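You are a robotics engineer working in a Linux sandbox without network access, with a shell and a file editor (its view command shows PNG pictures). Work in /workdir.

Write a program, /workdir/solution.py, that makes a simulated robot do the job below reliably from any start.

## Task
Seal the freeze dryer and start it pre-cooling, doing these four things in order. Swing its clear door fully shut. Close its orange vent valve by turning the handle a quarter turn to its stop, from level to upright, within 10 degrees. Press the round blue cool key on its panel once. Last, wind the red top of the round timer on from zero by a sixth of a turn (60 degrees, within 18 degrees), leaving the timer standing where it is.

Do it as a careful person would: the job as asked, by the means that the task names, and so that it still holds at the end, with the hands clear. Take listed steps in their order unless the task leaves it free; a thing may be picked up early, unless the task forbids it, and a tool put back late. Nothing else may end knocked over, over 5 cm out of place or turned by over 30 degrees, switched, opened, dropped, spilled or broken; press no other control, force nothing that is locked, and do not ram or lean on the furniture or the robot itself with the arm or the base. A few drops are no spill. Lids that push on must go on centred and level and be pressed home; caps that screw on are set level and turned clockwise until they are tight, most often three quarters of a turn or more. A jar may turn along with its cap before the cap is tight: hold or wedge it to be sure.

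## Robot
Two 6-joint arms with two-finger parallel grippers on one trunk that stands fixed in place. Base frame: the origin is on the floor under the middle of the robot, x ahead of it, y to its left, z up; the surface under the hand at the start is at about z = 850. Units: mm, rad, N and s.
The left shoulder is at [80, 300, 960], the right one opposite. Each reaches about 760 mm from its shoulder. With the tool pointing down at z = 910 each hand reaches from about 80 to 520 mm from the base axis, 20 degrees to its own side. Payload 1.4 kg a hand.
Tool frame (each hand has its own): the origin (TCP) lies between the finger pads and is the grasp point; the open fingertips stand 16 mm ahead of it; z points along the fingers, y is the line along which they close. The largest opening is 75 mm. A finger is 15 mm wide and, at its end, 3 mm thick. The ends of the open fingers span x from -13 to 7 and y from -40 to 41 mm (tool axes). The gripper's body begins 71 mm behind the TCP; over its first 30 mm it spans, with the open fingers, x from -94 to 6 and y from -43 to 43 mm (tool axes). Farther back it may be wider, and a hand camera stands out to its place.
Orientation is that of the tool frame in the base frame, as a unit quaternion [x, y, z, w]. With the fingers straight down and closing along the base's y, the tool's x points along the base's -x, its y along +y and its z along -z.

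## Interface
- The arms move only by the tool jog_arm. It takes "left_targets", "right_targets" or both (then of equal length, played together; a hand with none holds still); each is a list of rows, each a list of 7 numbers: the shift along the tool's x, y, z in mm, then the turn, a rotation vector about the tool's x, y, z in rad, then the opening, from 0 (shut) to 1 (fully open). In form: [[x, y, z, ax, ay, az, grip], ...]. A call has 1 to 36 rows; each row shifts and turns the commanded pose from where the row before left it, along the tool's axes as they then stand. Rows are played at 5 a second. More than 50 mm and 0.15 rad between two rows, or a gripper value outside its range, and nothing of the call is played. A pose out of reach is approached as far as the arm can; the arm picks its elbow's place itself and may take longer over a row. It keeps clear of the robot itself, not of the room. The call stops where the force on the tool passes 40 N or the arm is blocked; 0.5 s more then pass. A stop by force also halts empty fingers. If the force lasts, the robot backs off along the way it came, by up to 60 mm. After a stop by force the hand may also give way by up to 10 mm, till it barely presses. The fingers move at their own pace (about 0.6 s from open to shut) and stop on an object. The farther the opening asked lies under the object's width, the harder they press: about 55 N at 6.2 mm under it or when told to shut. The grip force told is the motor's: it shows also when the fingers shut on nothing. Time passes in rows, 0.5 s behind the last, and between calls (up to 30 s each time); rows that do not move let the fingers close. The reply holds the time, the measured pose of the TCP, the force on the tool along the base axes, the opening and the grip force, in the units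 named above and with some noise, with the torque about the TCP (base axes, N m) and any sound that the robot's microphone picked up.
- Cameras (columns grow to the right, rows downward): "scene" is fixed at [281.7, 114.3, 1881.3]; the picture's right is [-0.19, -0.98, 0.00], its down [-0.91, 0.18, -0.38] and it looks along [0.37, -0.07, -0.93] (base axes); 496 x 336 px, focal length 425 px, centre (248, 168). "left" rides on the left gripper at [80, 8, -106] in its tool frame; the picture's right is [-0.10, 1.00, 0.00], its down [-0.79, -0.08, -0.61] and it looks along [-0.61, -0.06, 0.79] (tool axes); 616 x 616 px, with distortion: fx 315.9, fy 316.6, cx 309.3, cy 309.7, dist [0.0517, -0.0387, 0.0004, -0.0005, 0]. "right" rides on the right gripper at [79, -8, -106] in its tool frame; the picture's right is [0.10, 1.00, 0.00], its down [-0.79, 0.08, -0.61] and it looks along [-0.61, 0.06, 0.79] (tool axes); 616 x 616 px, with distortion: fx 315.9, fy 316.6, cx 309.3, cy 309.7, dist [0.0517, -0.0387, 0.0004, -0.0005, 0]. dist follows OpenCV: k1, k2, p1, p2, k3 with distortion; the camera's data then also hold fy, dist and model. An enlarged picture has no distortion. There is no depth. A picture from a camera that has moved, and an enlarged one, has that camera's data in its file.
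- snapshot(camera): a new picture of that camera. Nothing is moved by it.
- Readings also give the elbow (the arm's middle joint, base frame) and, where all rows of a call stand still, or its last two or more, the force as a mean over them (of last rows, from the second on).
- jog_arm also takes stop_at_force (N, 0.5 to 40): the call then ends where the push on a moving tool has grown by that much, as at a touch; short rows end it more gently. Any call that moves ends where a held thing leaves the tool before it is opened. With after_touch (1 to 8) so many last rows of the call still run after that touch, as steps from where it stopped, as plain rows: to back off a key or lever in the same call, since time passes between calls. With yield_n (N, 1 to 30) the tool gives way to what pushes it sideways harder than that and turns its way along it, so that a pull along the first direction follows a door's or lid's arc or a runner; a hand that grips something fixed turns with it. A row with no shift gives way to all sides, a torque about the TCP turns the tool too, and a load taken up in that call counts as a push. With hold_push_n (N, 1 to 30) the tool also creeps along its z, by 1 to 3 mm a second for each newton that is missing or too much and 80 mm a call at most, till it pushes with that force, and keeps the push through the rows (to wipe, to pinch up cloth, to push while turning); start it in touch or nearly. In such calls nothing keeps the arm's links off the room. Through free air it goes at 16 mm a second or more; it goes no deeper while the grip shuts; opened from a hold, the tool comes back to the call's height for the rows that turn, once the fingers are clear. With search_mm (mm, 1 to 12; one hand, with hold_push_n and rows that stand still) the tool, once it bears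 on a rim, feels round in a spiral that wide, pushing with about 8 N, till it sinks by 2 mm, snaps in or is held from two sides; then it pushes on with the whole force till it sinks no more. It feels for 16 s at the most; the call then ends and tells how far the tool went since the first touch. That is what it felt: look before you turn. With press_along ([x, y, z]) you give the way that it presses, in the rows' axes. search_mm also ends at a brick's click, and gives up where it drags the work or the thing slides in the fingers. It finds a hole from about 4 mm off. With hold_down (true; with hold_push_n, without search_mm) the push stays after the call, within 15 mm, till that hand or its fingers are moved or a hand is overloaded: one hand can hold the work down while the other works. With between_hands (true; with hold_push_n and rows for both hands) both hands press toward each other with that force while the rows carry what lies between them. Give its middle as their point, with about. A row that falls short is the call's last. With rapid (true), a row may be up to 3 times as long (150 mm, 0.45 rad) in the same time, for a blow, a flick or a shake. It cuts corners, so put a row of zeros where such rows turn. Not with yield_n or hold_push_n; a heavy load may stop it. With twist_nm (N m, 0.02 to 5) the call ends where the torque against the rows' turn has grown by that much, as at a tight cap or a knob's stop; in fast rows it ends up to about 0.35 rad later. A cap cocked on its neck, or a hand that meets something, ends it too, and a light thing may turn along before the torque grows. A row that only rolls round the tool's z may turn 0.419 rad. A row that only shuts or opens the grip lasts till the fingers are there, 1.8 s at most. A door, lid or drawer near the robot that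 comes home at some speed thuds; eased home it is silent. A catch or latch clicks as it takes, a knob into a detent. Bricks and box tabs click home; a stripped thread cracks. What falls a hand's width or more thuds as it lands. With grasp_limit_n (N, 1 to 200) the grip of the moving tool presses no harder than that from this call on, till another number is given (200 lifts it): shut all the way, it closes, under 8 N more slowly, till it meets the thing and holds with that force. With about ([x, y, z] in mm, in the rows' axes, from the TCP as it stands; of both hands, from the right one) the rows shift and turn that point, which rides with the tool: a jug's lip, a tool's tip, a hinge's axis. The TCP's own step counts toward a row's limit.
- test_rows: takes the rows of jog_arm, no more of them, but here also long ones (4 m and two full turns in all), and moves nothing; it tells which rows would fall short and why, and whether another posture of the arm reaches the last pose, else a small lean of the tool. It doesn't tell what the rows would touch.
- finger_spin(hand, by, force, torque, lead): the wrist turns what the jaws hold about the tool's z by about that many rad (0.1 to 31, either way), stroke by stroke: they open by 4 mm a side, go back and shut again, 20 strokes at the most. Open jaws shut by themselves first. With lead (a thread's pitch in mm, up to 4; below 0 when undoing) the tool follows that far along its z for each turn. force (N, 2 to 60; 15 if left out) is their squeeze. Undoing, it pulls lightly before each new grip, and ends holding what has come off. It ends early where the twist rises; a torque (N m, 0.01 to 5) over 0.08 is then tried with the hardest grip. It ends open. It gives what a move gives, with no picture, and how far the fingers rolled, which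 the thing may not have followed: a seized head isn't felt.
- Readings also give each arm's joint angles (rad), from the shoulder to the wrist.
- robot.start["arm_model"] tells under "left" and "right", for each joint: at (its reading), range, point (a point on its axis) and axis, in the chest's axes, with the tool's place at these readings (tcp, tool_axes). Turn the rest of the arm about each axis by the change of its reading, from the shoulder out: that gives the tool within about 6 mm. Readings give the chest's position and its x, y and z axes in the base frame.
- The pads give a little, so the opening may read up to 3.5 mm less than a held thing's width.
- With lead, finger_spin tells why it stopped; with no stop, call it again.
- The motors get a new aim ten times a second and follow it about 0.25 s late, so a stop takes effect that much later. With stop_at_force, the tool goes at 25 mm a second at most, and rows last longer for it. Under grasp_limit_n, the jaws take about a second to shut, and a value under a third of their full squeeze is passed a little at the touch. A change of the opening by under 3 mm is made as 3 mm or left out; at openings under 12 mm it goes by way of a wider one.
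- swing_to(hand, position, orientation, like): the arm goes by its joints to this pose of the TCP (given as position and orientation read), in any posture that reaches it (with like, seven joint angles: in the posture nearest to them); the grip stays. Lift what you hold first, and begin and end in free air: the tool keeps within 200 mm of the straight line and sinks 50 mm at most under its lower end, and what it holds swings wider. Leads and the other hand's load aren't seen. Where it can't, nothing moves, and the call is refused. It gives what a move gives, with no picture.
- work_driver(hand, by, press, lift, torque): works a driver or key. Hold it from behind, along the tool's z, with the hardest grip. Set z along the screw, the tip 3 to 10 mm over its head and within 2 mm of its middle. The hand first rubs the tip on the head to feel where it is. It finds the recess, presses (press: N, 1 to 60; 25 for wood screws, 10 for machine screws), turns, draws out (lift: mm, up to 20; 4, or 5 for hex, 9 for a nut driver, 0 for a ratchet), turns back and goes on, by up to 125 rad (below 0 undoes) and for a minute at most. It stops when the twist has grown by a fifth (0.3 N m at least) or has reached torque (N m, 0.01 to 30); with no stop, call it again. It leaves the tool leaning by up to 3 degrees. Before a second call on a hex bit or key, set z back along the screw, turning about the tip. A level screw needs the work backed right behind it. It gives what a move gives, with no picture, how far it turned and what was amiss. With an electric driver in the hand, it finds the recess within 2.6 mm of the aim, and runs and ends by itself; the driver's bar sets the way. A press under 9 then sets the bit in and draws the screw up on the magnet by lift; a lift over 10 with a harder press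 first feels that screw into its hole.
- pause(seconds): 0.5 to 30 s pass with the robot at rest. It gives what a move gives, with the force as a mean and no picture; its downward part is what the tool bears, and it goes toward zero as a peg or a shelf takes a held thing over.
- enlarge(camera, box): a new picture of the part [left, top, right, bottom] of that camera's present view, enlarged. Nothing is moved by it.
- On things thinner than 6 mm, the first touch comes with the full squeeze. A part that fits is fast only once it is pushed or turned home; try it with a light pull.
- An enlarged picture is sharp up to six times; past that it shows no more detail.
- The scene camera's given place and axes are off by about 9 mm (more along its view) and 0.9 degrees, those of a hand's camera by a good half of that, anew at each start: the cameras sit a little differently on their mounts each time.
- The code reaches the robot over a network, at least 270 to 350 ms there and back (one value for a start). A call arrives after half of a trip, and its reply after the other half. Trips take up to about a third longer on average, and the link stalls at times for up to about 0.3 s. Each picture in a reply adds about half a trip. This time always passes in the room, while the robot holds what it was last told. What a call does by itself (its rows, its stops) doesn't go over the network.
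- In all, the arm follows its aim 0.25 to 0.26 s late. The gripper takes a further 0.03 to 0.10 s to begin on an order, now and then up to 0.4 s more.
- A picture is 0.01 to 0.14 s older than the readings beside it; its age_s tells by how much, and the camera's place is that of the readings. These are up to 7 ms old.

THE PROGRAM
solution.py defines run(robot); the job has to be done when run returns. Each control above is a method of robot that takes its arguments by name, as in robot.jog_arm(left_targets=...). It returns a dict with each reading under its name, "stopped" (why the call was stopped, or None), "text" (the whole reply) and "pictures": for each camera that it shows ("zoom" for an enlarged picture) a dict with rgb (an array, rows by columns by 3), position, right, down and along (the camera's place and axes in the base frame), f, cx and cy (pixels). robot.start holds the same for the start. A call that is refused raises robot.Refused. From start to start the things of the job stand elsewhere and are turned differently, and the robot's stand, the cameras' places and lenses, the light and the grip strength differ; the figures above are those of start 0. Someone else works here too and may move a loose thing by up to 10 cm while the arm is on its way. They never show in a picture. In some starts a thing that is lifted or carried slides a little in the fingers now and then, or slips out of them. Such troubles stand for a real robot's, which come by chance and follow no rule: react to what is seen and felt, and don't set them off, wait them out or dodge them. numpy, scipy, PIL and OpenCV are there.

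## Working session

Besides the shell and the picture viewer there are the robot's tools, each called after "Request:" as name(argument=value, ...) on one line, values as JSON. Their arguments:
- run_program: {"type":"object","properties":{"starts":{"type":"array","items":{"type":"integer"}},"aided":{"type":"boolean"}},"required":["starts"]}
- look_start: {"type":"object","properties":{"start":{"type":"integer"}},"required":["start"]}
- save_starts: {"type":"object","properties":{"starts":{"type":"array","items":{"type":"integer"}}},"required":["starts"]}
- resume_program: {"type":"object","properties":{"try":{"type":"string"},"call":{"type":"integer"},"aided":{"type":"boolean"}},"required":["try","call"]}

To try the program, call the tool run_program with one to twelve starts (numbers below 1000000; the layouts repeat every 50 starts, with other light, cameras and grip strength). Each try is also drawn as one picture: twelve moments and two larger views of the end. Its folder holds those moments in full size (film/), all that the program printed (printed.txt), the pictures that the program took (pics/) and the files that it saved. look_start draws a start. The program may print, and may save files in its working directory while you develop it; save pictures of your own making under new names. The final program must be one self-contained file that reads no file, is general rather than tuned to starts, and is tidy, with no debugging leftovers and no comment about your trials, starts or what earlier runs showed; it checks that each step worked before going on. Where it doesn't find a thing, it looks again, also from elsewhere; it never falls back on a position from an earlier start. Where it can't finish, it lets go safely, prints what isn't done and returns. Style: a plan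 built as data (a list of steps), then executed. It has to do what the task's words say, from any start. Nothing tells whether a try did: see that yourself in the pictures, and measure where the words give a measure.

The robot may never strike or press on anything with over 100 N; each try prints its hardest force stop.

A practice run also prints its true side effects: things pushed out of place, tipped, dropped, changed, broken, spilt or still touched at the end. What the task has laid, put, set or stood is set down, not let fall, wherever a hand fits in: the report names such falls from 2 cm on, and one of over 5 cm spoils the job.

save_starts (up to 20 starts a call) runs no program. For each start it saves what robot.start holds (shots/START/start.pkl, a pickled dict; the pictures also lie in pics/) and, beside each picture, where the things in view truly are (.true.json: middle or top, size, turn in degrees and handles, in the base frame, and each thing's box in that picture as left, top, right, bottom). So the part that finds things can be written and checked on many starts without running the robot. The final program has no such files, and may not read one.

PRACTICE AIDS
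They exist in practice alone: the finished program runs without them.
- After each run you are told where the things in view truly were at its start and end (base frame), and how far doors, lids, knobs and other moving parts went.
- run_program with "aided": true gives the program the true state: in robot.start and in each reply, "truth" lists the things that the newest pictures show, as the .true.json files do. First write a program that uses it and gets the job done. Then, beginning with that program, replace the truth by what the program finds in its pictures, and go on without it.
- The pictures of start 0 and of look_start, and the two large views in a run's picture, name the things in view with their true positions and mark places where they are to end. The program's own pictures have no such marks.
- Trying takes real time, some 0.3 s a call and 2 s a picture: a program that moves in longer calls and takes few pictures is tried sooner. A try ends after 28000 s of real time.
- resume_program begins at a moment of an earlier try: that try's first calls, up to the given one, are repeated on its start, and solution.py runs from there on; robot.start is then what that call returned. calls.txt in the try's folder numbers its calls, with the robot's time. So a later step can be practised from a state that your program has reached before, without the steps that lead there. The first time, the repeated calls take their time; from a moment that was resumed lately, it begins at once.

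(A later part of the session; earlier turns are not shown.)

```bash
cd /workdir && ls && wc -l src/*.py && cat mk.sh trace.py && cat src/a_geometry.py src/b_camera.py src/c_hand_shape.py
```

```text
an1.py
an2.py
an3.py
an4.py
an5.py
an6.py
ba.pkl
ba.py
ba2.pkl
ba2.py
ba3.pkl
ba3.py
ba4.py
cam0.py
dev.py
e1.py
e2.py
e3.py
e4.py
e5.py
e6.py
e7.py
e8.py
e9.py
fit0.py
h0.py
h1.py
lib0.py
mk.sh
mont.py
pics
r1.py
r2.py
r3.py
r4.py
r5.py
r6.py
r7.py
r8.py
runs
shots
solution.py
src
start0
tab.py
trace.py
v
  182 src/a_geometry.py
   72 src/b_camera.py
   72 src/c_hand_shape.py
  175 src/d_dryer.py
   78 src/d_timer.py
   60 src/e_room.py
  246 src/f_arm.py
  101 src/g_planning.py
  280 src/h_job.py
 1266 total
#!/bin/bash
cd /workdir; if [ "$1" = final ]; then cat src/[a-y]_*.py > solution.py; else cat src/[a-y]_*.py trace.py > solution.py; fi


# ======== development tracing (not part of the final program)
import pickle, time as _time, functools, traceback
np.set_printoptions(precision=1, suppress=True, linewidth=200)
LOG=open('log.txt','w'); TR={'n':0,'T':{},'t':0}
def fmt(x):
    if isinstance(x,(float,np.floating)): return '%.1f'%x
    if isinstance(x,Arm): return x.side
    if isinstance(x,View): return 'view'
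    if isinstance(x,np.ndarray): return str(x[:3,3]) if x.shape==(4,4) else str(x) if x.size<8 else 'arr'
    if isinstance(x,(tuple,list)): return '('+' '.join(map(fmt,x))+')'
    if isinstance(x,Job): return ''
    return str(x) if not callable(x) else x.__name__
def log(*a): LOG.write('%5.0f '%TR['t']+' '.join(map(fmt,a))+'\n'); LOG.flush()
def truth():
    T=TR['T']
    return [T[k].get('now') for k in ('freeze dryer door','vent valve','cool key','dial') if k in T]+([T['kitchen timer']['centre'][:2],T['kitchen timer']['yaw']] if 'kitchen timer' in T else [])
def state(arm): 
    r=arm.reply; TR['t']=r['time']
    return arm.side[0],arm.pose[:3,3],'F',arm.force,'gap',arm.gap,'bend %.2f'%arm.joints[2],[l[:90] for l in r['text'].split('\n') if 'heard' in l or 'reach' in l or 'stopped' in l] or ''
def traced(owner,name,after):
    f=owner[name] if isinstance(owner,dict) else getattr(owner,name)
    @functools.wraps(f)
    def g(*a,**k):
        t0=_time.process_time()
        try: r=f(*a,**k)
        except Exception as e: log('!!',name,repr(e)); raise
        after(name,r,_time.process_time()-t0,*a); return r
    if isinstance(owner,dict): owner[name]=g
    else: setattr(owner,name,g)
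def _snap(n,v,dt,arm):
    TR['n']+=1; TR['last']=v
    d=dict(v.picture.__dict__); d.pop('smooth'); d.pop('light')
    TR['rec']=[d,v.camera,v.hidden>0,False,dict(TR['T']),arm.side,arm.pose]; pickle.dump(TR['rec'],open('v%02d.pkl'%TR['n'],'wb'))
def _look(n,v,dt,arm):
    if v: TR['rec'][1]=v.camera; TR['rec'][3]=True; pickle.dump(TR['rec'],open('v%02d.pkl'%TR['n'],'wb'))
    log('look v%02d'%TR['n'],arm.side[0],*((arm.sightings[-1][1].hits,'%.2f'%arm.sightings[-1][1].share,'moved',pose_gap(v.camera,TR['last'].camera),'D',arm.dryer[:3,3],np.degrees(arm.offsets)) if v else ('NONE',)))
traced(Arm,'snapshot',_snap); traced(Arm,'look',_look)
for n in ('travel','settle'): traced(Arm,n,lambda n,r,dt,arm,pose,*a: log(n,*state(arm),'err',pose_gap(arm.pose,pose)))
for n in ('bear','back_off'): traced(Arm,n,lambda n,r,dt,arm,*a: log(n,*state(arm)))
traced(Arm,'set_gap',lambda n,r,dt,arm,*a: len(a)>1 and log('grip',*state(arm)))
traced(Arm,'follow',lambda n,r,dt,arm,*a: len(a)>1 and (r or a[1]==0.5 and len(a[0])==12) and log('follow',*state(arm)))
traced(Arm,'play',lambda n,r,dt,arm,p,*a: len(p)==1 and arm.gap<1 and arm.heard_click and log('click',*state(arm)))
for n in ('door_angle','valve_angle','display_width','top_turn','index_mark','valve_stroke','key_touch','winding_stroke','spot_timer'):
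    traced(globals(),n,lambda n,r,dt,*a: log(n,r if n!='display_width' or r is None else '%.2f'%r,'%.1fs'%dt if dt>0.5 else ''))
def _step(n,r,dt,job,step): log('==',step.name,r,truth())
traced(globals(),'carry_out',_step)
class Spy:
    def __init__(s,r): s.r=r; s.note(r.start)
    def note(s,x):
        for t in x.get('truth') or []: TR['T'][t['name']]=t
        return x
    def __getattr__(s,k): return getattr(s.r,k)
    def snapshot(s,**k): return s.note(s.r.snapshot(**k))
_run=run
def run(robot): _run(Spy(robot))
"""Seal the freeze dryer, start it pre-cooling and wind the timer.

Each arm is first calibrated against the dryer's panel with its own camera. All
planning is then done in true places, and turned into motor poses at the end.
Lengths are in mm; angles are in degrees unless a name says otherwise.
"""
from collections import namedtuple
from itertools import product

import cv2
import numpy as np
from scipy.ndimage import map_coordinates
from scipy.optimize import least_squares
from scipy.spatial.transform import Rotation

X, Y, Z = np.eye(3)

STANDOFF = 75.0         # from where a hand closes in on a thing
VALVE_SQUEEZE = 14      # N
VALVE_OVERTURN = 6      # how far the hand turns on past upright, to take up the play
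VALVE_TOLERANCE = 5
TIMER_SQUEEZE = 28      # N
WIND_PRESS = 10.0       # N downward, which keeps the timer's foot from turning along
WIND_AIM = 62.0         # a sixth of a turn, and a little for what runs down meanwhile
WIND_TOLERANCE = 8


class Unfinished(Exception):
    """A step cannot be carried out."""


# ---------------------------------------------------------------- geometry

def unit(v):
    return v / np.linalg.norm(v, axis=-1, keepdims=True)


def spin(axis, rad):
    """Rotation matrix about a unit axis, or a stack of them for an array of angles."""
    k = np.array([[0, -axis[2], axis[1]], [axis[2], 0, -axis[0]], [-axis[1], axis[0], 0]])
    rad = np.asarray(rad, float)[..., None, None]
    return np.eye(3) + np.sin(rad) * k + (1 - np.cos(rad)) * (k @ k)


def turn(axis, degrees):
    return spin(axis, np.radians(degrees))


def exp_rot(vector):
    return Rotation.from_rotvec(vector).as_matrix()


def log_rot(matrix):
    return Rotation.from_matrix(matrix).as_rotvec()


def frame(rotation=np.eye(3), position=(0, 0, 0)):
    """Homogeneous pose, or a stack of them."""
    shape = np.broadcast_shapes(np.shape(rotation)[:-2], np.shape(position)[:-1])
    pose = np.zeros(shape + (4, 4))
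    pose[..., :3, :3], pose[..., :3, 3], pose[..., 3, 3] = rotation, position, 1
    return pose


def inverse(pose):
    return np.linalg.inv(pose)


def place(pose, points):
    """Points of a frame, in the frame that the pose is given in."""
    return np.asarray(points, float) @ pose[:3, :3].T + pose[:3, 3]


def shifted(pose, offset):
    return frame(position=offset) @ pose


def backed(pose, distance):
    """The pose drawn back along its own z."""
    return pose @ frame(position=-np.asarray(distance, float)[..., None] * Z)


def attitude(yaw, pitch, roll=0):
    """Tool axes: heading to the left, dip under level, and roll from camera-below."""
    return turn(Z, yaw) @ turn(Y, np.add(pitch, 90)) @ turn(Z, roll)


def angle_about(axis, a, b):
    """Angle in rad about an axis that takes direction a to direction b."""
    return np.arctan2(np.cross(a, b) @ axis, (a * b).sum(-1) - (a @ axis) * (b @ axis))


def wrapped(degrees, period=360):
    return (degrees + period / 2) % period - period / 2


def ring(radius, height, angles=range(0, 360, 5)):
    """Points on a level circle about the z axis."""
    return turn(Z, angles) @ (radius, 0, height)


def box_corners(low, high):
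    return np.array(list(product(*zip(low, high))), float)


def between(a, b, step_mm, step_rad):
    """Poses along the straight way from a to b, without a."""
    shift, rotation = b[:3, 3] - a[:3, 3], log_rot(a[:3, :3].T @ b[:3, :3])
    count = int(max(1, np.ceil(np.linalg.norm(shift) / step_mm), np.ceil(np.linalg.norm(rotation) / step_rad)))
    share = np.arange(1, count + 1)[:, None] / count
    return frame(a[:3, :3] @ exp_rot(share * rotation), a[:3, 3] + share * shift)


def eased(rows):
    """Shares of a way after each row, for a way of so many rows at full speed that starts and ends softly."""
    ramp = int(np.clip(2 + rows / 2, 2, 8))
    ticks = np.arange(int(np.ceil(rows)) + ramp) + 0.5
    speed = np.sin(np.pi / 2 * np.minimum(np.minimum(ticks, ticks[::-1]) / ramp, 1)) ** 2
    return np.cumsum(speed) / speed.sum()


class Kinematics:
    """One arm: a swivel, three parallel pitch joints, a wrist yaw and a roll."""

    JOINTS = [0, 1, 3, 4, 5, 6]

    def __init__(self, start, side):
        model = start["arm_model"][side]
        chest = frame(np.transpose(start["chest axes"]), start["chest position"])
        self.at = np.array(model["at"])[self.JOINTS]
        self.low, self.high = np.array(model["range"])[self.JOINTS].T
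        self.points = place(chest, model["point"])[self.JOINTS]
        self.axes = unit(np.array(model["axis"])[self.JOINTS]) @ chest[:3, :3].T
        self.tool = chest @ frame(exp_rot(log_rot(np.transpose(model["tool_axes"]))), model["tcp"])
        along = (self.points[4] - self.points[5]) @ self.axes[5]
        self.wrist = self.points[5] + along * self.axes[5]

    def links(self, q):
        """The motion of each link from the model's own posture."""
        motion, links = np.eye(4), []
        for j, (point, axis) in enumerate(zip(self.points, self.axes)):
            rotation = spin(axis, q[..., j] - self.at[j])
            motion = motion @ frame(rotation, point - rotation @ point)
            links.append(motion)
        return links

    def forward(self, q):
        return self.links(q)[-1] @ self.tool

    def torques(self, q, force):
        """Joint torques (N m) that make the tool push with a force."""
        links = self.links(q)
        tool = place(links[-1], self.tool[:3, 3])
        return np.array([link[:3, :3] @ axis @ np.cross(tool - place(link, point), force)
                         for link, point, axis in zip(links, self.points, self.axes)]) / 1000

    def solve(self, pose):
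        """Joint angles, elbow up, for a pose or a stack of poses; NaN out of reach."""
        base, shoulder, elbow, pitch = self.points[:4]
        up, normal, _, _, yaw_axis, roll_axis = self.axes
        motion = pose @ inverse(self.tool)
        wrist = motion[..., :3, :3] @ self.wrist + motion[..., :3, 3]
        swivel = angle_about(up, self.wrist - base, wrist - base)
        undo = spin(up, -swivel)
        rest = undo @ motion[..., :3, :3]
        wrist = base + np.einsum("...ij,...j->...i", undo, wrist - base)
        pointing = rest @ roll_axis
        sense = np.sign(normal @ np.cross(yaw_axis, roll_axis))
        yaw = sense * (np.arcsin(np.clip(pointing @ normal, -1, 1)) - np.arcsin(roll_axis @ normal))
        dip = angle_about(normal, spin(yaw_axis, yaw) @ roll_axis, pointing)
        unrolled = spin(normal, dip) @ spin(yaw_axis, yaw)
        roll = angle_about(roll_axis, yaw_axis, np.swapaxes(unrolled, -1, -2) @ rest @ yaw_axis)
        span = wrist - spin(normal, dip) @ (self.wrist - pitch) - shoulder
        upper, fore = elbow - shoulder, pitch - elbow
        with np.errstate(invalid="ignore"):
            bend = np.arccos(((span ** 2).sum(-1) - upper @ upper - fore @ fore)
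                             / (2 * np.linalg.norm(upper) * np.linalg.norm(fore)))
        bend = bend - angle_about(normal, upper, fore)
        lift = angle_about(normal, upper + spin(normal, bend) @ fore, span)
        q = self.at + np.stack([swivel, lift, bend, dip - lift - bend, yaw, roll], -1)
        middle = (self.low + self.high) / 2
        return middle + wrapped(q - middle, 2 * np.pi)


# ---------------------------------------------------------------- pictures

class Picture:
    """A picture with its lens and the camera's pose as read."""

    def __init__(self, data):
        self.rgb = np.ascontiguousarray(data["rgb"])
        self.focal = np.array([data["f"], data.get("fy", data["f"])])
        self.centre = np.array([data["cx"], data["cy"]])
        self.dist = np.array(data.get("dist", np.zeros(5)), float)
        axes = np.transpose([data["right"], data["down"], data["along"]])
        self.read = frame(exp_rot(log_rot(axes)), data["position"])
        self.smooth = cv2.GaussianBlur(self.rgb.astype(np.float32), (0, 0), 0.7)
        self.light = np.log(self.smooth.mean(2) + 40)

    def project(self, points, pose):
        """Pixels of points, the camera standing at pose; far off for points out of view."""
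        local = (np.asarray(points, float) - pose[:3, 3]) @ pose[:3, :3]
        x, y = np.moveaxis(local[..., :2] / np.maximum(local[..., 2:], 1e-3), -1, 0)
        k1, k2, p1, p2, k3 = self.dist
        r = np.minimum(x * x + y * y, 2.2)
        gain = 1 + r * (k1 + r * (k2 + r * k3))
        bent = [x * gain + 2 * p1 * x * y + p2 * (r + 2 * x * x), y * gain + p1 * (r + 2 * y * y) + 2 * p2 * x * y]
        return np.stack(bent, -1) * self.focal + self.centre

    def rays(self, pixels, pose):
        matrix = np.array([[self.focal[0], 0, self.centre[0]], [0, self.focal[1], self.centre[1]], [0, 0, 1]])
        flat = cv2.undistortPoints(np.asarray(pixels, float).reshape(-1, 1, 2), matrix, self.dist).reshape(-1, 2)
        return unit(np.c_[flat, np.ones(len(flat))] @ pose[:3, :3].T)

    def on_plane(self, pixels, pose, axis, level):
        """Where the rays through pixels meet the plane on which one coordinate equals level."""
        rays = self.rays(pixels, pose)
        return pose[:3, 3] + rays * ((level - pose[axis, 3]) / rays[:, axis])[:, None]

    def colour(self, name):
        """How strongly each pixel shows a colour; about 0 for grey and 0.5 or more for the colour."""
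        r, g, b = np.moveaxis(self.smooth, -1, 0)
        if name == "blue":
            return (b - r) / (b + 90)
        if name == "orange":
            return np.minimum(r - g, 4 * (g - b)) / (r + 30)
        return np.minimum(r - g, r - g - 2.5 * (g - b)) / (r + 30)


View = namedtuple("View", "picture camera hidden")


def sample(image, pixels):
    """An image's values at fractional pixels; NaN outside it."""
    return map_coordinates(image, [pixels[..., 1], pixels[..., 0]], order=1, cval=np.nan)


def blobs(mask, least):
    """Pixel lists of a mask's connected parts, largest first."""
    count, labels, stats, _ = cv2.connectedComponentsWithStats(mask.astype(np.uint8))
    order = sorted(range(1, count), key=lambda i: -stats[i, cv2.CC_STAT_AREA])
    return [np.argwhere(labels == i)[:, ::-1] for i in order[:6] if stats[i, cv2.CC_STAT_AREA] >= least]


def seek_edges(image, pixels, normals, reach, least):
    """Along each normal, the steepest rise of the image within reach, and whether there is one."""
    steps = np.arange(-reach - 1, reach + 1.01, 0.5)
    values = sample(image, pixels[:, None] + normals[:, None] * steps[:, None])
    rise, steps = np.nan_to_num(values[:, 2:] - values[:, :-2]), steps[1:-1]
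    best = np.clip(np.argmax(rise * (1 - 0.3 * (steps / reach) ** 2), 1), 1, len(steps) - 2)
    before, top, after = (rise[np.arange(len(best)), best + k] for k in (-1, 0, 1))
    offset = steps[best] + 0.5 * np.clip(0.5 * (before - after) / np.minimum(before - 2 * top + after, -1e-6), -1, 1)
    found = (top > least) & (top >= before) & (top >= after) & np.isfinite(values).all(1)
    return pixels + normals * offset[:, None], found


# ---------------------------------------------------------------- the hand's shape (tool frame)

FULL_GAP = 75.0
TIP_AHEAD = 16.0
TIP_CORNERS = np.array([[5.3, -38.7, TIP_AHEAD], [5.3, 39.7, TIP_AHEAD]])    # of the open fingers, camera side
FINGER_SECTIONS = np.array([[16, -7, 3], [-10, -31, 9], [-32, -51, 18], [-48, -82, 24], [-64, -95, 24]])
FINGER_EDGE = 6.5       # sections above: z, least x, thickness; this is the greatest x of all of them


def finger_section(z, gap):
    """The corners of both fingers' sections at one z."""
    back, thick = (np.interp(-z, -FINGER_SECTIONS[:, 0], FINGER_SECTIONS[:, k]) for k in (1, 2))
    corners = box_corners((back, gap / 2), (FINGER_EDGE, gap / 2 + thick))
    return [np.c_[corners * (1, side), np.full(4, z)] for side in (-1, 1)]


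def hand_mask(picture, mount, gap):
    """Pixels that the hand covers in its own camera's picture."""
    parts = [box_corners((-95, -48, -85), (7, 48, -65)), box_corners((-70, -30, -130), (-12, 30, -85))]
    for near, far in zip(FINGER_SECTIONS[:, 0], FINGER_SECTIONS[1:, 0]):
        parts += [np.vstack(pair) for pair in zip(finger_section(near, gap), finger_section(far, gap))]
    mask = np.zeros(picture.light.shape, np.uint8)
    for part in parts:
        pixels = np.clip(picture.project(part, mount), -9000, 9000).astype(np.int32)
        cv2.fillConvexPoly(mask, cv2.convexHull(pixels), 1)
    return cv2.dilate(mask, np.ones((11, 11), np.uint8)).astype(np.float32)


def find_fingertip(picture, mount, side):
    """Pixel of an open finger's foremost corner, or None."""
    corner = TIP_CORNERS[(side + 1) // 2]
    pixel = picture.project(corner, mount)
    outline = picture.project(corner + [[-12, -1.5 * side, 0], [0, -1.5 * side, 0], [0, 1.5 * side, 0],
                                        [0, 7 * side, -22]], mount) - pixel
    inside = outline[[0, 3]].mean(0)
    points, normals = [], []
    for a, b in zip(outline, outline[1:]):
        normal = unit((b - a)[::-1] * (1, -1))
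        points += list(np.linspace(a, b, 8))
        normals += [normal * np.sign(normal @ (a - inside))] * 8
    tries = pixel + np.array(list(product(range(-40, 41), repeat=2)))[:, None] + points
    rise = np.nan_to_num(sample(picture.light, tries + 1.5 * np.array(normals))
                         - sample(picture.light, tries - 1.5 * np.array(normals)))
    score = (np.sign(rise) * np.sqrt(np.abs(rise))).mean(1)
    if score.max() < 0.25:
        return None
    pixel = tries[np.argmax(score), 0] - points[0]
    grid = pixel + np.stack(np.meshgrid(np.arange(-8, 8, 0.25), np.arange(-10, 8, 0.25)), -1)
    patch = sample(picture.light, grid)
    dark = blobs(patch < (np.percentile(patch[-16:], 15) + np.median(patch[:24])) / 2, 100)
    if not dark:
        return None
    top = dark[0][dark[0][:, 1] <= dark[0][:, 1].min() + 6]
    return grid[0, 0] + 0.25 * np.array([top[:, 0].mean(), top[:, 1].min()])


def true_mount(picture, mount):
    """The camera's pose on the tool, corrected by where it sees the open fingertips; or None."""
    pixels = [find_fingertip(picture, mount, side) for side in (-1, 1)]
    if any(pixel is None for pixel in pixels):
        return None

    def moved(x):
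        return mount @ frame(exp_rot(x[3:]), x[:3])

    def misfit(x):
        return np.r_[(picture.project(TIP_CORNERS, moved(x)) - pixels).ravel() / 0.5, x[:3] / (3, 3, 6), x[3:] / 0.01]

    fit = least_squares(misfit, np.zeros(6), x_scale=(1, 1, 1, 0.01, 0.01, 0.01))
    return moved(fit.x) if fit.cost < 18 else None
```

```bash
cd /workdir && cat src/d_dryer.py src/d_timer.py
```

```text
# ---------------------------------------------------------------- the dryer
# Its frame: origin on the cabinet's face behind the cool key, x inward, y to the left, z up.

TABLE = -212.0
TABLE_HEIGHT = 850.0
KEY = np.array([-8.0, 0, 0])                 # middle of the cool key's face
KEY_RADIUS = 11.0
VALVE = np.array([-27.0, -68, -134])         # middle of the valve's bar
BAR_HALF = np.array([10.0, 22, 6])           # the bar's half sizes, level
HINGE = np.array([-14.0, 314, -32])
DOOR_WIDTH = 260.0
DOOR_HALF = np.array([7.0, 120])             # half of its thickness and of its height
HANDLE = np.array([-42.0, -245, 0])          # middle of its upright grip, in the door's frame

Outline = namedtuple("Outline", "points normals fine")


def face_outline():
    """Points on the edges of the dryer's face, their normals toward the lighter side, and which are fine detail."""
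    points, normals, fine = [], [], []

    def rectangle(x, right, left, bottom, top, detail, step):
        corners = np.array([[x, right, bottom], [x, left, bottom], [x, left, top], [x, right, top]])
        for a, b, normal in zip(corners, np.roll(corners, -1, 0), (-Z, Y, Z, -Y)):
            for point in np.linspace(a, b, int(np.linalg.norm(b - a) / step) + 2)[1:-1]:
                points.append(point), normals.append(normal), fine.append(detail)

    rectangle(-2.0, -105.8, 38.0, -101.9, 113.0, False, 6)         # panel
    rectangle(-4.3, -93.5, 25.9, 28.0, 49.5, True, 7)              # displays
    rectangle(-4.3, -93.5, 25.9, 55.1, 76.6, True, 7)
    rectangle(-2.6, -1.4, 26.8, -164.5, -120.8, False, 6)          # the power switch's bezel
    rectangle(-1.7, 61.1, 307.8, -150.0, 84.9, False, 16)          # the door's gasket
    for y, angle in product((0, -62), range(0, 360, 24)):          # keys
        outward = turn(X, angle) @ Y
        points.append(KEY + y * Y + KEY_RADIUS * outward), normals.append(-outward), fine.append(False)
    return Outline(np.array(points), np.array(normals), np.array(fine))


FACE = face_outline()
Sighting = namedtuple("Sighting", "camera weight hits share")


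def nudged(pose, x):
    """The pose shifted by x[:3] and turned in place by x[3:] / 200 rad."""
    return frame(exp_rot(x[3:] / 200) @ pose[:3, :3], pose[:3, 3] + x[:3])


def pose_gap(a, b):
    """The x for which nudged(b, x) is a."""
    return np.concatenate([a[..., :3, 3] - b[..., :3, 3],
                           200 * log_rot(a[..., :3, :3] @ np.swapaxes(b[..., :3, :3], -1, -2))], -1)


def image_normals(picture, pose, points, normals, tangents):
    """Pixels of edge points and the edges' normals in the picture."""
    pixels = picture.project(points, pose)
    across = unit((picture.project(points + tangents, pose) - pixels)[:, ::-1] * (1, -1) + 1e-9)
    side = np.sign(((picture.project(points + normals, pose) - pixels) * across).sum(1))
    return pixels, across * side[:, None]


def fit_face(picture, hidden, guess, reaches):
    """The camera's pose in the dryer's frame, from a guess, by laying the outline on the picture's edges."""
    pose = guess
    for reach in reaches:
        pixels, normals = image_normals(picture, pose, FACE.points, FACE.normals, np.cross(FACE.normals, X))
        shown = (sample(hidden, pixels) == 0) & (~FACE.fine | (reach <= 4))
        edges, found = seek_edges(picture.light, pixels, normals, reach, 0.07)
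        use = shown & found
        if use.sum() < 30:
            return None

        def misfit(x):
            miss = ((picture.project(FACE.points[use], nudged(pose, x)) - edges[use]) * normals[use]).sum(1)
            return np.r_[miss, pose_gap(nudged(pose, x), guess) * reach / 150]

        fit = least_squares(misfit, np.zeros(6), loss="cauchy", f_scale=reach / 5, max_nfev=12)
        pose = nudged(pose, fit.x)
    hits = int((np.abs(fit.fun[:-6]) < 0.7).sum())
    spread = np.linalg.inv(fit.jac.T @ fit.jac) * 1.0 + np.diag([0.8, 0.8, 0.8, 0.5, 0.5, 0.5]) ** 2
    return Sighting(pose, np.linalg.cholesky(np.linalg.inv(spread)).T, hits, hits / shown.sum())


def face_guesses(picture, guess):
    """Camera poses, turned about as the guess is, that lay the cool key on a blue spot and the valve on an orange one."""
    oranges = [blob.mean(0) for blob in blobs(picture.colour("orange") > 0.4, 20)]
    guesses = []
    for blue in blobs(picture.colour("blue") > 0.33, 20):
        rays = picture.rays(blue, guess)
        distance = KEY_RADIUS / (2 * np.sqrt(np.linalg.eigvalsh(np.cov(rays.T))[-1]))
        seed = frame(guess[:3, :3], KEY - distance * unit(rays.mean(0)))
        guesses.append((12 + abs(seed[2, 3] - guess[2, 3]) / 30, seed))
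        for orange in oranges:
            def misfit(x):
                miss = picture.project([KEY, VALVE], nudged(seed, x)) - [blue.mean(0), orange]
                return np.r_[miss.ravel(), x[:3] / (0.25 * distance), x[3:] / 15]

            fit = least_squares(misfit, np.zeros(6), max_nfev=20)
            guesses.append((fit.cost, nudged(seed, fit.x)))
    return [pose for _, pose in sorted(guesses, key=lambda item: item[0])[:4]]


def sight_dryer(picture, hidden, guess, sure):
    """The best fit of the dryer's face, or None; sure says that the guess is already close."""
    def good(sighting):
        return sighting is not None and sighting.hits >= 70 and sighting.share >= 0.5

    if sure:
        sighting = fit_face(picture, hidden, guess, (10, 6, 4, 2.5, 2))
        if good(sighting):
            return sighting
    fits = [fit_face(picture, hidden, pose, (20, 14, 9, 6, 4, 2.5, 2)) for pose in face_guesses(picture, guess)]
    return max(filter(good, fits), key=lambda sighting: sighting.hits, default=None)


def door_frame(angle):
    """The door's frame: origin on its hinge, y back toward the hinge, x into the door from outside."""
    return frame(turn(Z, -np.asarray(angle, float)), HINGE)


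def door_scores(view, angles):
    """For each angle, how well the edges of the door's pane and handle lie on edges in the picture."""
    picture, (thick, high) = view.picture, DOOR_HALF
    lines = [((x, -DOOR_WIDTH, -high), (x, -DOOR_WIDTH, high), 0) for x in (-thick, thick)]
    lines += [((-thick, -DOOR_WIDTH, z), (-thick, -DOOR_WIDTH / 2, z), 0) for z in (-high, high)]
    lines += [(HANDLE - 50 * Z, HANDLE + 50 * Z, radius) for radius in (-5, 5)]
    scores = []
    for angle in angles:
        score = 0.0
        for a, b, radius in lines:
            points = place(door_frame(angle), np.linspace(a, b, 30))
            tangent = unit(points[1] - points[0])
            outward = unit(np.cross(points - view.camera[:3, 3], tangent))
            pixels, normals = image_normals(picture, view.camera, points + radius * outward, outward, tangent)
            across = sample(picture.light, pixels + normals * np.arange(-3.5, 3.6, 0.5)[:, None, None])
            rise = np.nan_to_num(across[3:] - across[:-3]) * (sample(view.hidden, pixels) == 0)
            score += np.abs(np.clip(rise, -0.15, 0.15).mean(1)).max()
        scores.append(score)
    return np.array(scores)


def door_angle(views):
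    """How far the door stands open."""
    angles = np.arange(0, 91)
    return float(angles[np.argmax(sum(door_scores(view, angles) for view in views))])


def valve_angle(view):
    """How far the valve's bar is turned from level, clockwise, from its orange outline; or None."""
    picture, directions = view.picture, ring(1, 0, np.arange(0, 360, 10))[:, :2]
    middle = picture.project(VALVE, view.camera)
    size = np.linalg.norm(picture.project(VALVE + BAR_HALF[1] * Z, view.camera) - middle)
    spots = [blob for blob in blobs(picture.colour("orange") > 0.3, size ** 2 / 2)
             if np.linalg.norm(blob.mean(0) - middle) < size / 2]
    if not spots or sample(view.hidden, spots[0].astype(float)).any():
        return None
    angles = np.arange(-30.0, 121)
    corners = VALVE + box_corners(1.5 - BAR_HALF, BAR_HALF - 1.5) @ np.swapaxes(turn(X, angles), 1, 2)
    miss = (picture.project(corners, view.camera) @ directions.T).max(1) - (spots[0] @ directions.T).max(0)
    free = np.c_[directions, np.ones(len(directions))]      # the outline may be shifted or swollen
    spread = (miss - miss @ free @ np.linalg.pinv(free)).std(1)
    return float(angles[np.argmin(spread)]) if spread.min() < 0.06 * size else None


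def display_width(view):
    """The share of the temperature display's width that its text spans; None if part of it is hidden."""
    across, up = np.meshgrid(np.linspace(-91, 23, 115), np.linspace(59, 73, 15))
    pixels = view.picture.project(np.stack([np.full_like(up, -4.3), across, up], -1), view.camera)
    if not (sample(view.hidden, pixels) == 0).all():
        return None
    glow = sample(view.picture.smooth[..., 0] - view.picture.smooth[..., 2], pixels)
    lit = np.flatnonzero((glow > 0.5 * np.percentile(glow, 97)).sum(0) >= 3)
    return np.ptp(lit) / len(across[0]) if len(lit) else None


# ---------------------------------------------------------------- the timer
# Its place is the middle of its underside; heights are measured from there.

TIMER_RADIUS = 31.0
TIMER_SEAM = 34.5       # where its foot ends and its top begins
TIMER_HEIGHT = 62.0
CAP_PROFILE = ((31.0, 47.0), (28.4, 54.6), (17.0, 61.0))     # radius and height of the red part's edges
CAP = np.vstack([ring(*edge) for edge in CAP_PROFILE])


def fit_timer(view, guess):
    """The timer's place from the outline of its red cap, or None if no such cap is there."""
    picture, camera = view.picture, view.camera
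    red, normals, timer = np.clip(picture.colour("red"), 0, 0.4), ring(1, 0)[:, :2], guess
    size = np.ptp(picture.project(CAP + guess, camera), axis=0).max()
    for reach in np.maximum(np.round(size * np.array([0.25, 0.15, 0.08, 0.04, 0.02])), 2):
        rim = CAP[np.argmax(picture.project(CAP + timer, camera) @ normals.T, 0)]
        edges, found = seek_edges(-red, picture.project(rim + timer, camera), normals, reach, 0.04)
        use = found & (sample(view.hidden, edges) == 0)
        if use.sum() < 25:
            return None

        def misfit(x):
            miss = ((picture.project(rim[use] + x, camera) - edges[use]) * normals[use]).sum(1)
            return np.r_[miss, (x[2] - guess[2]) * reach / 40]

        fit = least_squares(misfit, timer, loss="cauchy", f_scale=reach / 3, max_nfev=12)
        timer = fit.x
    good = (np.abs(fit.fun[:-1]) < 0.6 + size / 200).sum() >= 36
    return timer if good and abs(timer[2] - guess[2]) < 0.15 * np.linalg.norm(guess - camera[:3, 3]) + 15 else None


def spot_timer(view, table):
    """The timer's place on a table of the given height, or None."""
    red = cv2.morphologyEx((view.picture.colour("red") > 0.25).astype(np.uint8), cv2.MORPH_OPEN, np.ones((3, 3)))
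    for blob in blobs(red, 40):
        middle = (blob.min(0) + blob.max(0)) / 2
        guess = view.picture.on_plane([middle], view.camera, 2, table + 53)[0] - 53 * Z
        if view.picture.rays([middle], view.camera)[0, 2] < -0.1:
            timer = fit_timer(view, guess)
            if timer is not None:
                return timer
    return None


def unrolled(view, timer, image, heights):
    """An image of the timer's side: a row for each height, a column for each degree, NaN where it does not show."""
    outward = ring(1, 0, np.arange(360))
    points = timer + TIMER_RADIUS * outward + np.asarray(heights)[:, None, None] * Z
    sight = view.camera[:3, 3] - points
    pixels = view.picture.project(points, view.camera)
    shown = ((unit(sight * (1, 1, 0)) * outward).sum(-1) > 0.42) & (sample(view.hidden, pixels) == 0)
    return np.where(shown, sample(image, pixels), np.nan)


def scale_marks(view, timer):
    """The ticks and numbers round the timer's top, freed of shading."""
    light = view.picture.light
    return unrolled(view, timer, light - cv2.medianBlur(light, 5) / 2 - cv2.blur(light, (9, 9)) / 2, np.arange(37, 45.6, 0.7))


def top_turn(before, after, expected):
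    """How far the top has turned clockwise between two of its scales, near what is expected; or None."""
    matches = []
    for angle in round(expected) + np.arange(-25, 26):
        a, b = before, np.roll(after, angle, 1)
        both = np.isfinite(a + b)
        matches.append((np.corrcoef(a[both], b[both])[0, 1] if both.sum() > 400 else 0, float(angle)))
    match, angle = max(matches)
    return angle if match > 0.4 else None


def index_mark(view, timer):
    """The bearing of the red mark on the timer's foot, or None if it does not show."""
    red = np.nan_to_num(np.median(unrolled(view, timer, view.picture.colour("red"), np.arange(26, 32.0)), 0))
    return float(np.argmax(red)) if red.max() > 0.15 else None
```

```bash
cd /workdir && cat src/e_room.py src/f_arm.py
```

```text
# ---------------------------------------------------------------- what the arms must keep clear of


def hand_balls(gap):
    """Centres and radii of balls that outline the hand."""
    balls = []
    for z in (16, 8, 0, -10, -21, -32, -48, -64):
        for corners in finger_section(z, gap):
            balls += [[*point, 0] for point in np.linspace(corners[:2], corners[2:], 4).reshape(-1, 3)]
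    balls += [[x, y, -80, 10] for x in np.linspace(-85, -3, 4) for y in np.linspace(-38, 38, 4)]
    balls += [[-42, 0, z, 31] for z in (-110, -135, -160, -185)]
    balls += [[x, 0, -114, 10] for x in (0, 17, 34, 51, 68)]
    balls += [[85, y, -114, 16] for y in (-8, 8)]
    return np.array(balls, float)


def box_distance(points, low, high):
    excess = np.maximum(np.subtract(low, points), np.subtract(points, high))
    return np.linalg.norm(np.maximum(excess, 0), axis=-1) + np.minimum(excess.max(-1), 0)


def rod_distance(across, along, radius, low, high):
    """Distance to a cylinder, from the offsets across its axis and the place along it."""
    return box_distance(np.stack([np.linalg.norm(across, axis=-1), along], -1), (-radius, low), (radius, high))


def timer_distance(points, timer):
    """Distance to the timer: a cylinder with its upper edge bevelled."""
    across, height = np.linalg.norm(points[..., :2] - timer[:2], axis=-1), points[..., 2] - TABLE
    bevel = 0.5 * (across - CAP_PROFILE[-1][0]) + 0.87 * (height - TIMER_HEIGHT)
    return np.maximum(box_distance(np.stack([across, height], -1), (-TIMER_RADIUS, 0), (TIMER_RADIUS, TIMER_HEIGHT)), bevel)


class Room:
    """The things around the arms, in the dryer's frame."""

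    def __init__(self):
        self.door_angles = []       # where the door may be
        self.timer = None           # its place, once seen

    def distance(self, points, ignore=()):
        """Distance from each point to the nearest thing that is not ignored."""
        gaps = [points[..., 2] - TABLE,
                box_distance(points, (-16, -3, -166), (0, 28, -119)),           # power switch
                box_distance(points, (-8, -73, -11), (0, -51, 11)),             # vacuum key
                box_distance(points, (60, -600, TABLE), (500, -118, 60))]       # things beside the cabinet
        if "cabinet" not in ignore:
            gaps.append(box_distance(points, (-2, -118, TABLE), (500, 335, 128)))
        if "valve" not in ignore:
            gaps.append(rod_distance(points[..., 1:] - VALVE[1:], points[..., 0], 23, VALVE[0] - BAR_HALF[0], 0))
        for angle in self.door_angles:
            local = place(inverse(door_frame(angle)), points)
            gaps.append(box_distance(local, HANDLE - (8, 8, 62), HANDLE + (42, 8, 62)))
            if "door" not in ignore:
                gaps.append(box_distance(local, (-8, -DOOR_WIDTH - 2, -122), (8, 8, 122)))
        if self.timer is not None and "timer" not in ignore:
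            gaps.append(timer_distance(points, self.timer))
        return np.min(gaps, 0)


# ---------------------------------------------------------------- an arm

LAGS = np.array([[4, 17, 6.5, 9, 6, 6.5],                       # rad by which friction holds a joint off its aim
                 [-4, -11, -7, -6.5, -5, -6]]) / 1000           # when it moves backward, and forward
LAG_TRAVEL = np.array([12, 3, 6, 12, 12, 15]) / 1000            # rad of travel over which that lag builds up
STIFFNESS = np.array([80, 80, 80, 20, 10, 10.0])                # N m / rad
ROW_RAD = np.array([0.05, 0.045, 0.06, 0.08, 0.08, 0.11])       # a joint's greatest step in a row
ROW_MM = 26.0
MOST_ROWS = 36
LEAST_BEND = 0.42       # rad: a straighter elbow swings and sticks


class Arm:
    """One arm, moved by true poses of its tool in the dryer's frame."""

    def __init__(self, robot, side, room):
        self.robot, self.side, self.room = robot, side, room
        self.kinematics = Kinematics(robot.start, side)
        self.reply = robot.start
        self.aim = self.read_pose()
        self.grip = min(1.0, self.gap / FULL_GAP)
        self.lags = LAGS.copy()
        picture = Picture(robot.start["pictures"][side])
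        self.read_mount = inverse(self.kinematics.tool) @ picture.read
        self.found_mount = true_mount(picture, self.read_mount)
        self.offsets = np.zeros(6)
        self.dryer = frame(position=(TABLE_HEIGHT - TABLE) * Z)     # over the base until the dryer is seen
        self.sightings = []

    # readings

    @property
    def gap(self):
        return self.reply[self.side + "_finger_gap"]

    @property
    def force(self):
        """The force on the tool, along the dryer's axes."""
        return np.array(self.reply[self.side + "_ft_force"]) @ self.dryer[:3, :3]

    @property
    def heard_click(self):
        return any("heard" in line and "click" in line for line in self.reply["text"].splitlines())

    def read_pose(self):
        rotation = Rotation.from_quat(self.reply[self.side + "_orientation"]).as_matrix()
        return frame(rotation, self.reply[self.side + "_position"])

    def motor_joints(self, read_pose):
        q = self.kinematics.solve(read_pose)
        return q if np.isfinite(q).all() else np.array(self.reply[self.side + "_joint angles"])[Kinematics.JOINTS]

    @property
    def joints(self):
        return self.motor_joints(self.read_pose())

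    @property
    def pose(self):
        return self.pose_at(self.joints)

    def miss(self, pose):
        return np.linalg.norm(self.pose[:3, 3] - pose[:3, 3])

    # calibration

    @property
    def mount(self):
        return self.read_mount if self.found_mount is None else self.found_mount

    @property
    def shoulder(self):
        return place(inverse(self.dryer), self.kinematics.points[0])

    def heading(self, point):
        """The direction from the shoulder to a point."""
        return np.degrees(angle_about(Z, X, point - self.shoulder))

    def pose_at(self, q):
        return inverse(self.dryer) @ self.kinematics.forward(q + self.offsets)

    def joints_for(self, pose):
        """Motor angles for a true pose or a stack of them; NaN where the arm cannot stand well."""
        q = self.kinematics.solve(self.dryer @ pose) - self.offsets
        low, high = self.kinematics.low + 0.04, self.kinematics.high - 0.04
        usable = ((q > low) & (q < high)).all(-1) & (q[..., 2] > LEAST_BEND)
        return np.where(usable[..., None], q, np.nan)

    def snapshot(self):
        """A view taken at rest, placed by the calibration as it stands."""
        self.reply = self.robot.pause(seconds=1.0)
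        picture = Picture(self.robot.snapshot(camera=self.side)["pictures"][self.side])
        if self.found_mount is None and self.gap > FULL_GAP - 1:
            self.found_mount = true_mount(picture, self.read_mount)
        camera = self.pose_at(self.motor_joints(picture.read @ inverse(self.read_mount))) @ self.mount
        return View(picture, camera, hand_mask(picture, self.mount, self.gap))

    def look(self):
        """A view placed by the dryer's face, on which the arm is calibrated too; None if the face does not show."""
        picture, camera, hidden = self.snapshot()
        sighting = sight_dryer(picture, hidden, camera, bool(self.sightings))
        if sighting is None:
            return None
        self.sightings.append((self.motor_joints(picture.read @ inverse(self.read_mount)), sighting))
        self.calibrate()
        return View(picture, sighting.camera, hidden)

    def calibrate(self):
        """Fit the joints' offsets and the dryer's place to all sightings, trusting the newest most."""
        joints = np.array([q for q, _ in self.sightings])
        cameras = np.array([sighting.camera for _, sighting in self.sightings])
        weights = np.array([sighting.weight for _, sighting in self.sightings])
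        weights[:-1] *= 0.6

        def dryer(x):
            return frame(turn(Z, x[9]), x[6:9])

        def misfit(x):
            expected = inverse(dryer(x)) @ self.kinematics.forward(joints + np.radians(x[:6])) @ self.mount
            start = self.kinematics.forward(self.kinematics.at + np.radians(x[:6])) - self.kinematics.tool
            return np.r_[np.einsum("nij,nj->ni", weights, pose_gap(expected, cameras)).ravel(),
                         x[:6] / 5, start[:3, 3] / 6, (x[8] + TABLE - TABLE_HEIGHT) / 3]

        seen = self.kinematics.forward(joints[-1] + self.offsets) @ self.mount @ inverse(cameras[-1])
        begin = np.r_[np.degrees(self.offsets), seen[:3, 3], np.degrees(np.arctan2(seen[1, 0], seen[0, 0]))]
        x = least_squares(misfit, least_squares(misfit, begin).x, loss="soft_l1", f_scale=2).x
        self.offsets, self.dryer = np.radians(x[:6]), dryer(x)

    # clearance

    def clearance(self, q, gap, ignore=()):
        """Least distance from hand and forearm to the room, for each set of motor angles; -inf for NaN."""
        usable = np.isfinite(q).all(-1)
        result = np.full(usable.shape, -np.inf)
        links = [inverse(self.dryer) @ link for link in self.kinematics.links(q[usable] + self.offsets)]
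        elbow, pitch, yaw = self.kinematics.points[2:5]
        parts = [(links[5] @ self.kinematics.tool, hand_balls(gap)),
                 (links[3], np.array([[*(yaw + 20 * unit(yaw - self.kinematics.wrist)), 44], [*pitch, 40]])),
                 (links[2], np.c_[np.linspace(elbow, pitch, 6), np.full(6, 50)])]
        least = [(self.room.distance(np.einsum("nij,kj->nki", pose[:, :3, :3], balls[:, :3]) + pose[:, None, :3, 3],
                                     ignore) - balls[:, 3]).min(-1) for pose, balls in parts]
        result[usable] = np.min(least, 0)
        return result

    # motion

    def play(self, poses, **options):
        """Send motor poses as the rows of one call."""
        poses = np.concatenate([[self.aim], poses])
        rows = [[*map(float, step[:3, 3]), *map(float, log_rot(step[:3, :3])), float(self.grip)]
                for step in inverse(poses[:-1]) @ poses[1:]]
        self.reply = self.robot.jog_arm(**{self.side + "_targets": rows}, **options)
        fell_short = self.reply["stopped"] or "out of reach" in self.reply["text"]
        self.aim = self.read_pose() if fell_short else poses[-1]
        if self.reply["stopped"]:
            raise Unfinished(f"the {self.side} arm was stopped: {self.reply['stopped']}")

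    def follow(self, path, pace=1.0, touching=False):
        """Go through motor angles with soft starts and ends, aiming ahead of the friction; True if a click was heard."""
        if not np.isfinite(path).all():
            raise Unfinished(f"a pose is out of the {self.side} arm's reach")
        here, clicked = self.joints, False
        path = np.vstack([here, path])
        lag = np.clip(here - self.motor_joints(self.aim), -0.04, 0.04)
        places = self.kinematics.forward(path)[:, :3, 3]
        rows = np.maximum((np.abs(np.diff(path, axis=0)) / ROW_RAD).max(1),
                          np.linalg.norm(np.diff(places, axis=0), axis=1) / ROW_MM) / pace
        clock = np.r_[0, np.cumsum(rows + 1e-6)]
        cuts = np.linspace(0, clock[-1], int(np.ceil(clock[-1] / (MOST_ROWS - 9))) + 1)
        for begin, end in zip(cuts, cuts[1:]):
            aims = []
            for time in begin + (end - begin) * eased(end - begin):
                q = np.array([np.interp(time, clock, column) for column in path.T])
                way = (q > here).astype(int), np.arange(6)
                lag = self.lags[way] + (lag - self.lags[way]) * np.exp(-np.abs(q - here) / LAG_TRAVEL)
                aims.append(q - lag)
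                here = q
            self.play(self.kinematics.forward(np.array(aims)))
            clicked |= self.heard_click
        if not touching:
            built_up = np.abs(lag - self.lags[way]) < 0.001
            self.lags[way] += 0.5 * built_up * np.clip(self.joints - here, -0.006, 0.006)
        return clicked

    def glide(self, pose, pace=1.0, touching=False):
        """Go straight to a pose."""
        way = self.joints_for(between(self.pose, pose, 8, 0.06))
        return self.follow(np.vstack([way[:-1][np.isfinite(way[:-1]).all(1)], way[-1]]), pace, touching)

    def settle(self, pose, tolerance):
        """Go slowly to a nearby pose and creep on until within the tolerance; returns the distance left."""
        self.glide(pose, 0.4)
        for _ in range(4):
            if not tolerance < self.miss(pose) < 8:
                break
            self.glide(pose, 0.4, touching=True)
        return self.miss(pose)

    def bear(self, q, forces):
        """Go through motor angles, one set a row, while the soft joints press on what is held with these forces."""
        if not np.isfinite(q).all():
            raise Unfinished(f"a pose is out of the {self.side} arm's reach")
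        aims = [at + self.kinematics.torques(at, self.dryer[:3, :3] @ force) / STIFFNESS for at, force in zip(q, forces)]
        self.play(self.kinematics.forward(np.array(aims)))

    def set_gap(self, gap, squeeze=200):
        self.grip = float(np.clip(gap / FULL_GAP, 0, 1))
        if abs(gap - self.gap) > 1:
            self.play([self.aim], grasp_limit_n=squeeze)

    def back_off(self, distance):
        """Draw the tool back along its axis, or as nearly so as the arm reaches."""
        for drift in (0, 0.3, 0.6, 1):
            goal = shifted(backed(self.pose, distance), drift * distance * ring(-1, 0, self.heading(self.pose[:3, 3])))
            if np.isfinite(self.joints_for(goal)).all():
                break
        self.glide(goal, 0.5)

    def travel(self, pose, margin=20.0):
        """Go to a pose through free air, by a higher way if the direct one passes too near something."""
        start, goal = self.joints, self.joints_for(pose)
        if not np.isfinite(goal).all():
            raise Unfinished(f"a pose is out of the {self.side} arm's reach")

        def detours(q):
            poses = [shifted(self.pose_at(q), (-back, 0, up))
                     for back, up in ((20, 50), (70, 30), (0, 100), (70, 100), (150, 80), (60, 170))]
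            return [[]] + [[via] for via in self.joints_for(np.array(poses)) if np.isfinite(via).all()]

        ends = self.clearance(np.array([start, goal]), self.gap)
        best = None
        for first, last in sorted(product(detours(start), detours(goal)), key=lambda pair: sum(map(len, pair))):
            stops = [start, *first, *last, goal]
            way = np.vstack([np.linspace(a, b, int(np.abs(b - a).max() / 0.03) + 2) for a, b in zip(stops, stops[1:])])
            places = self.pose_at(way)[:, :3, 3]
            wanted = np.minimum(margin, np.min([end + 0.2 * np.linalg.norm(places - at, axis=1) - 2
                                                for end, at in zip(ends, places[[0, -1]])], 0))
            spare = (self.clearance(way, self.gap) - wanted).min()
            if best is None or spare > best[0]:
                best = spare, way
            if spare >= 0:
                break
        if best[0] < -margin / 2:
            raise Unfinished(f"there is no free way for the {self.side} arm")
        self.follow(best[1][1:])
```

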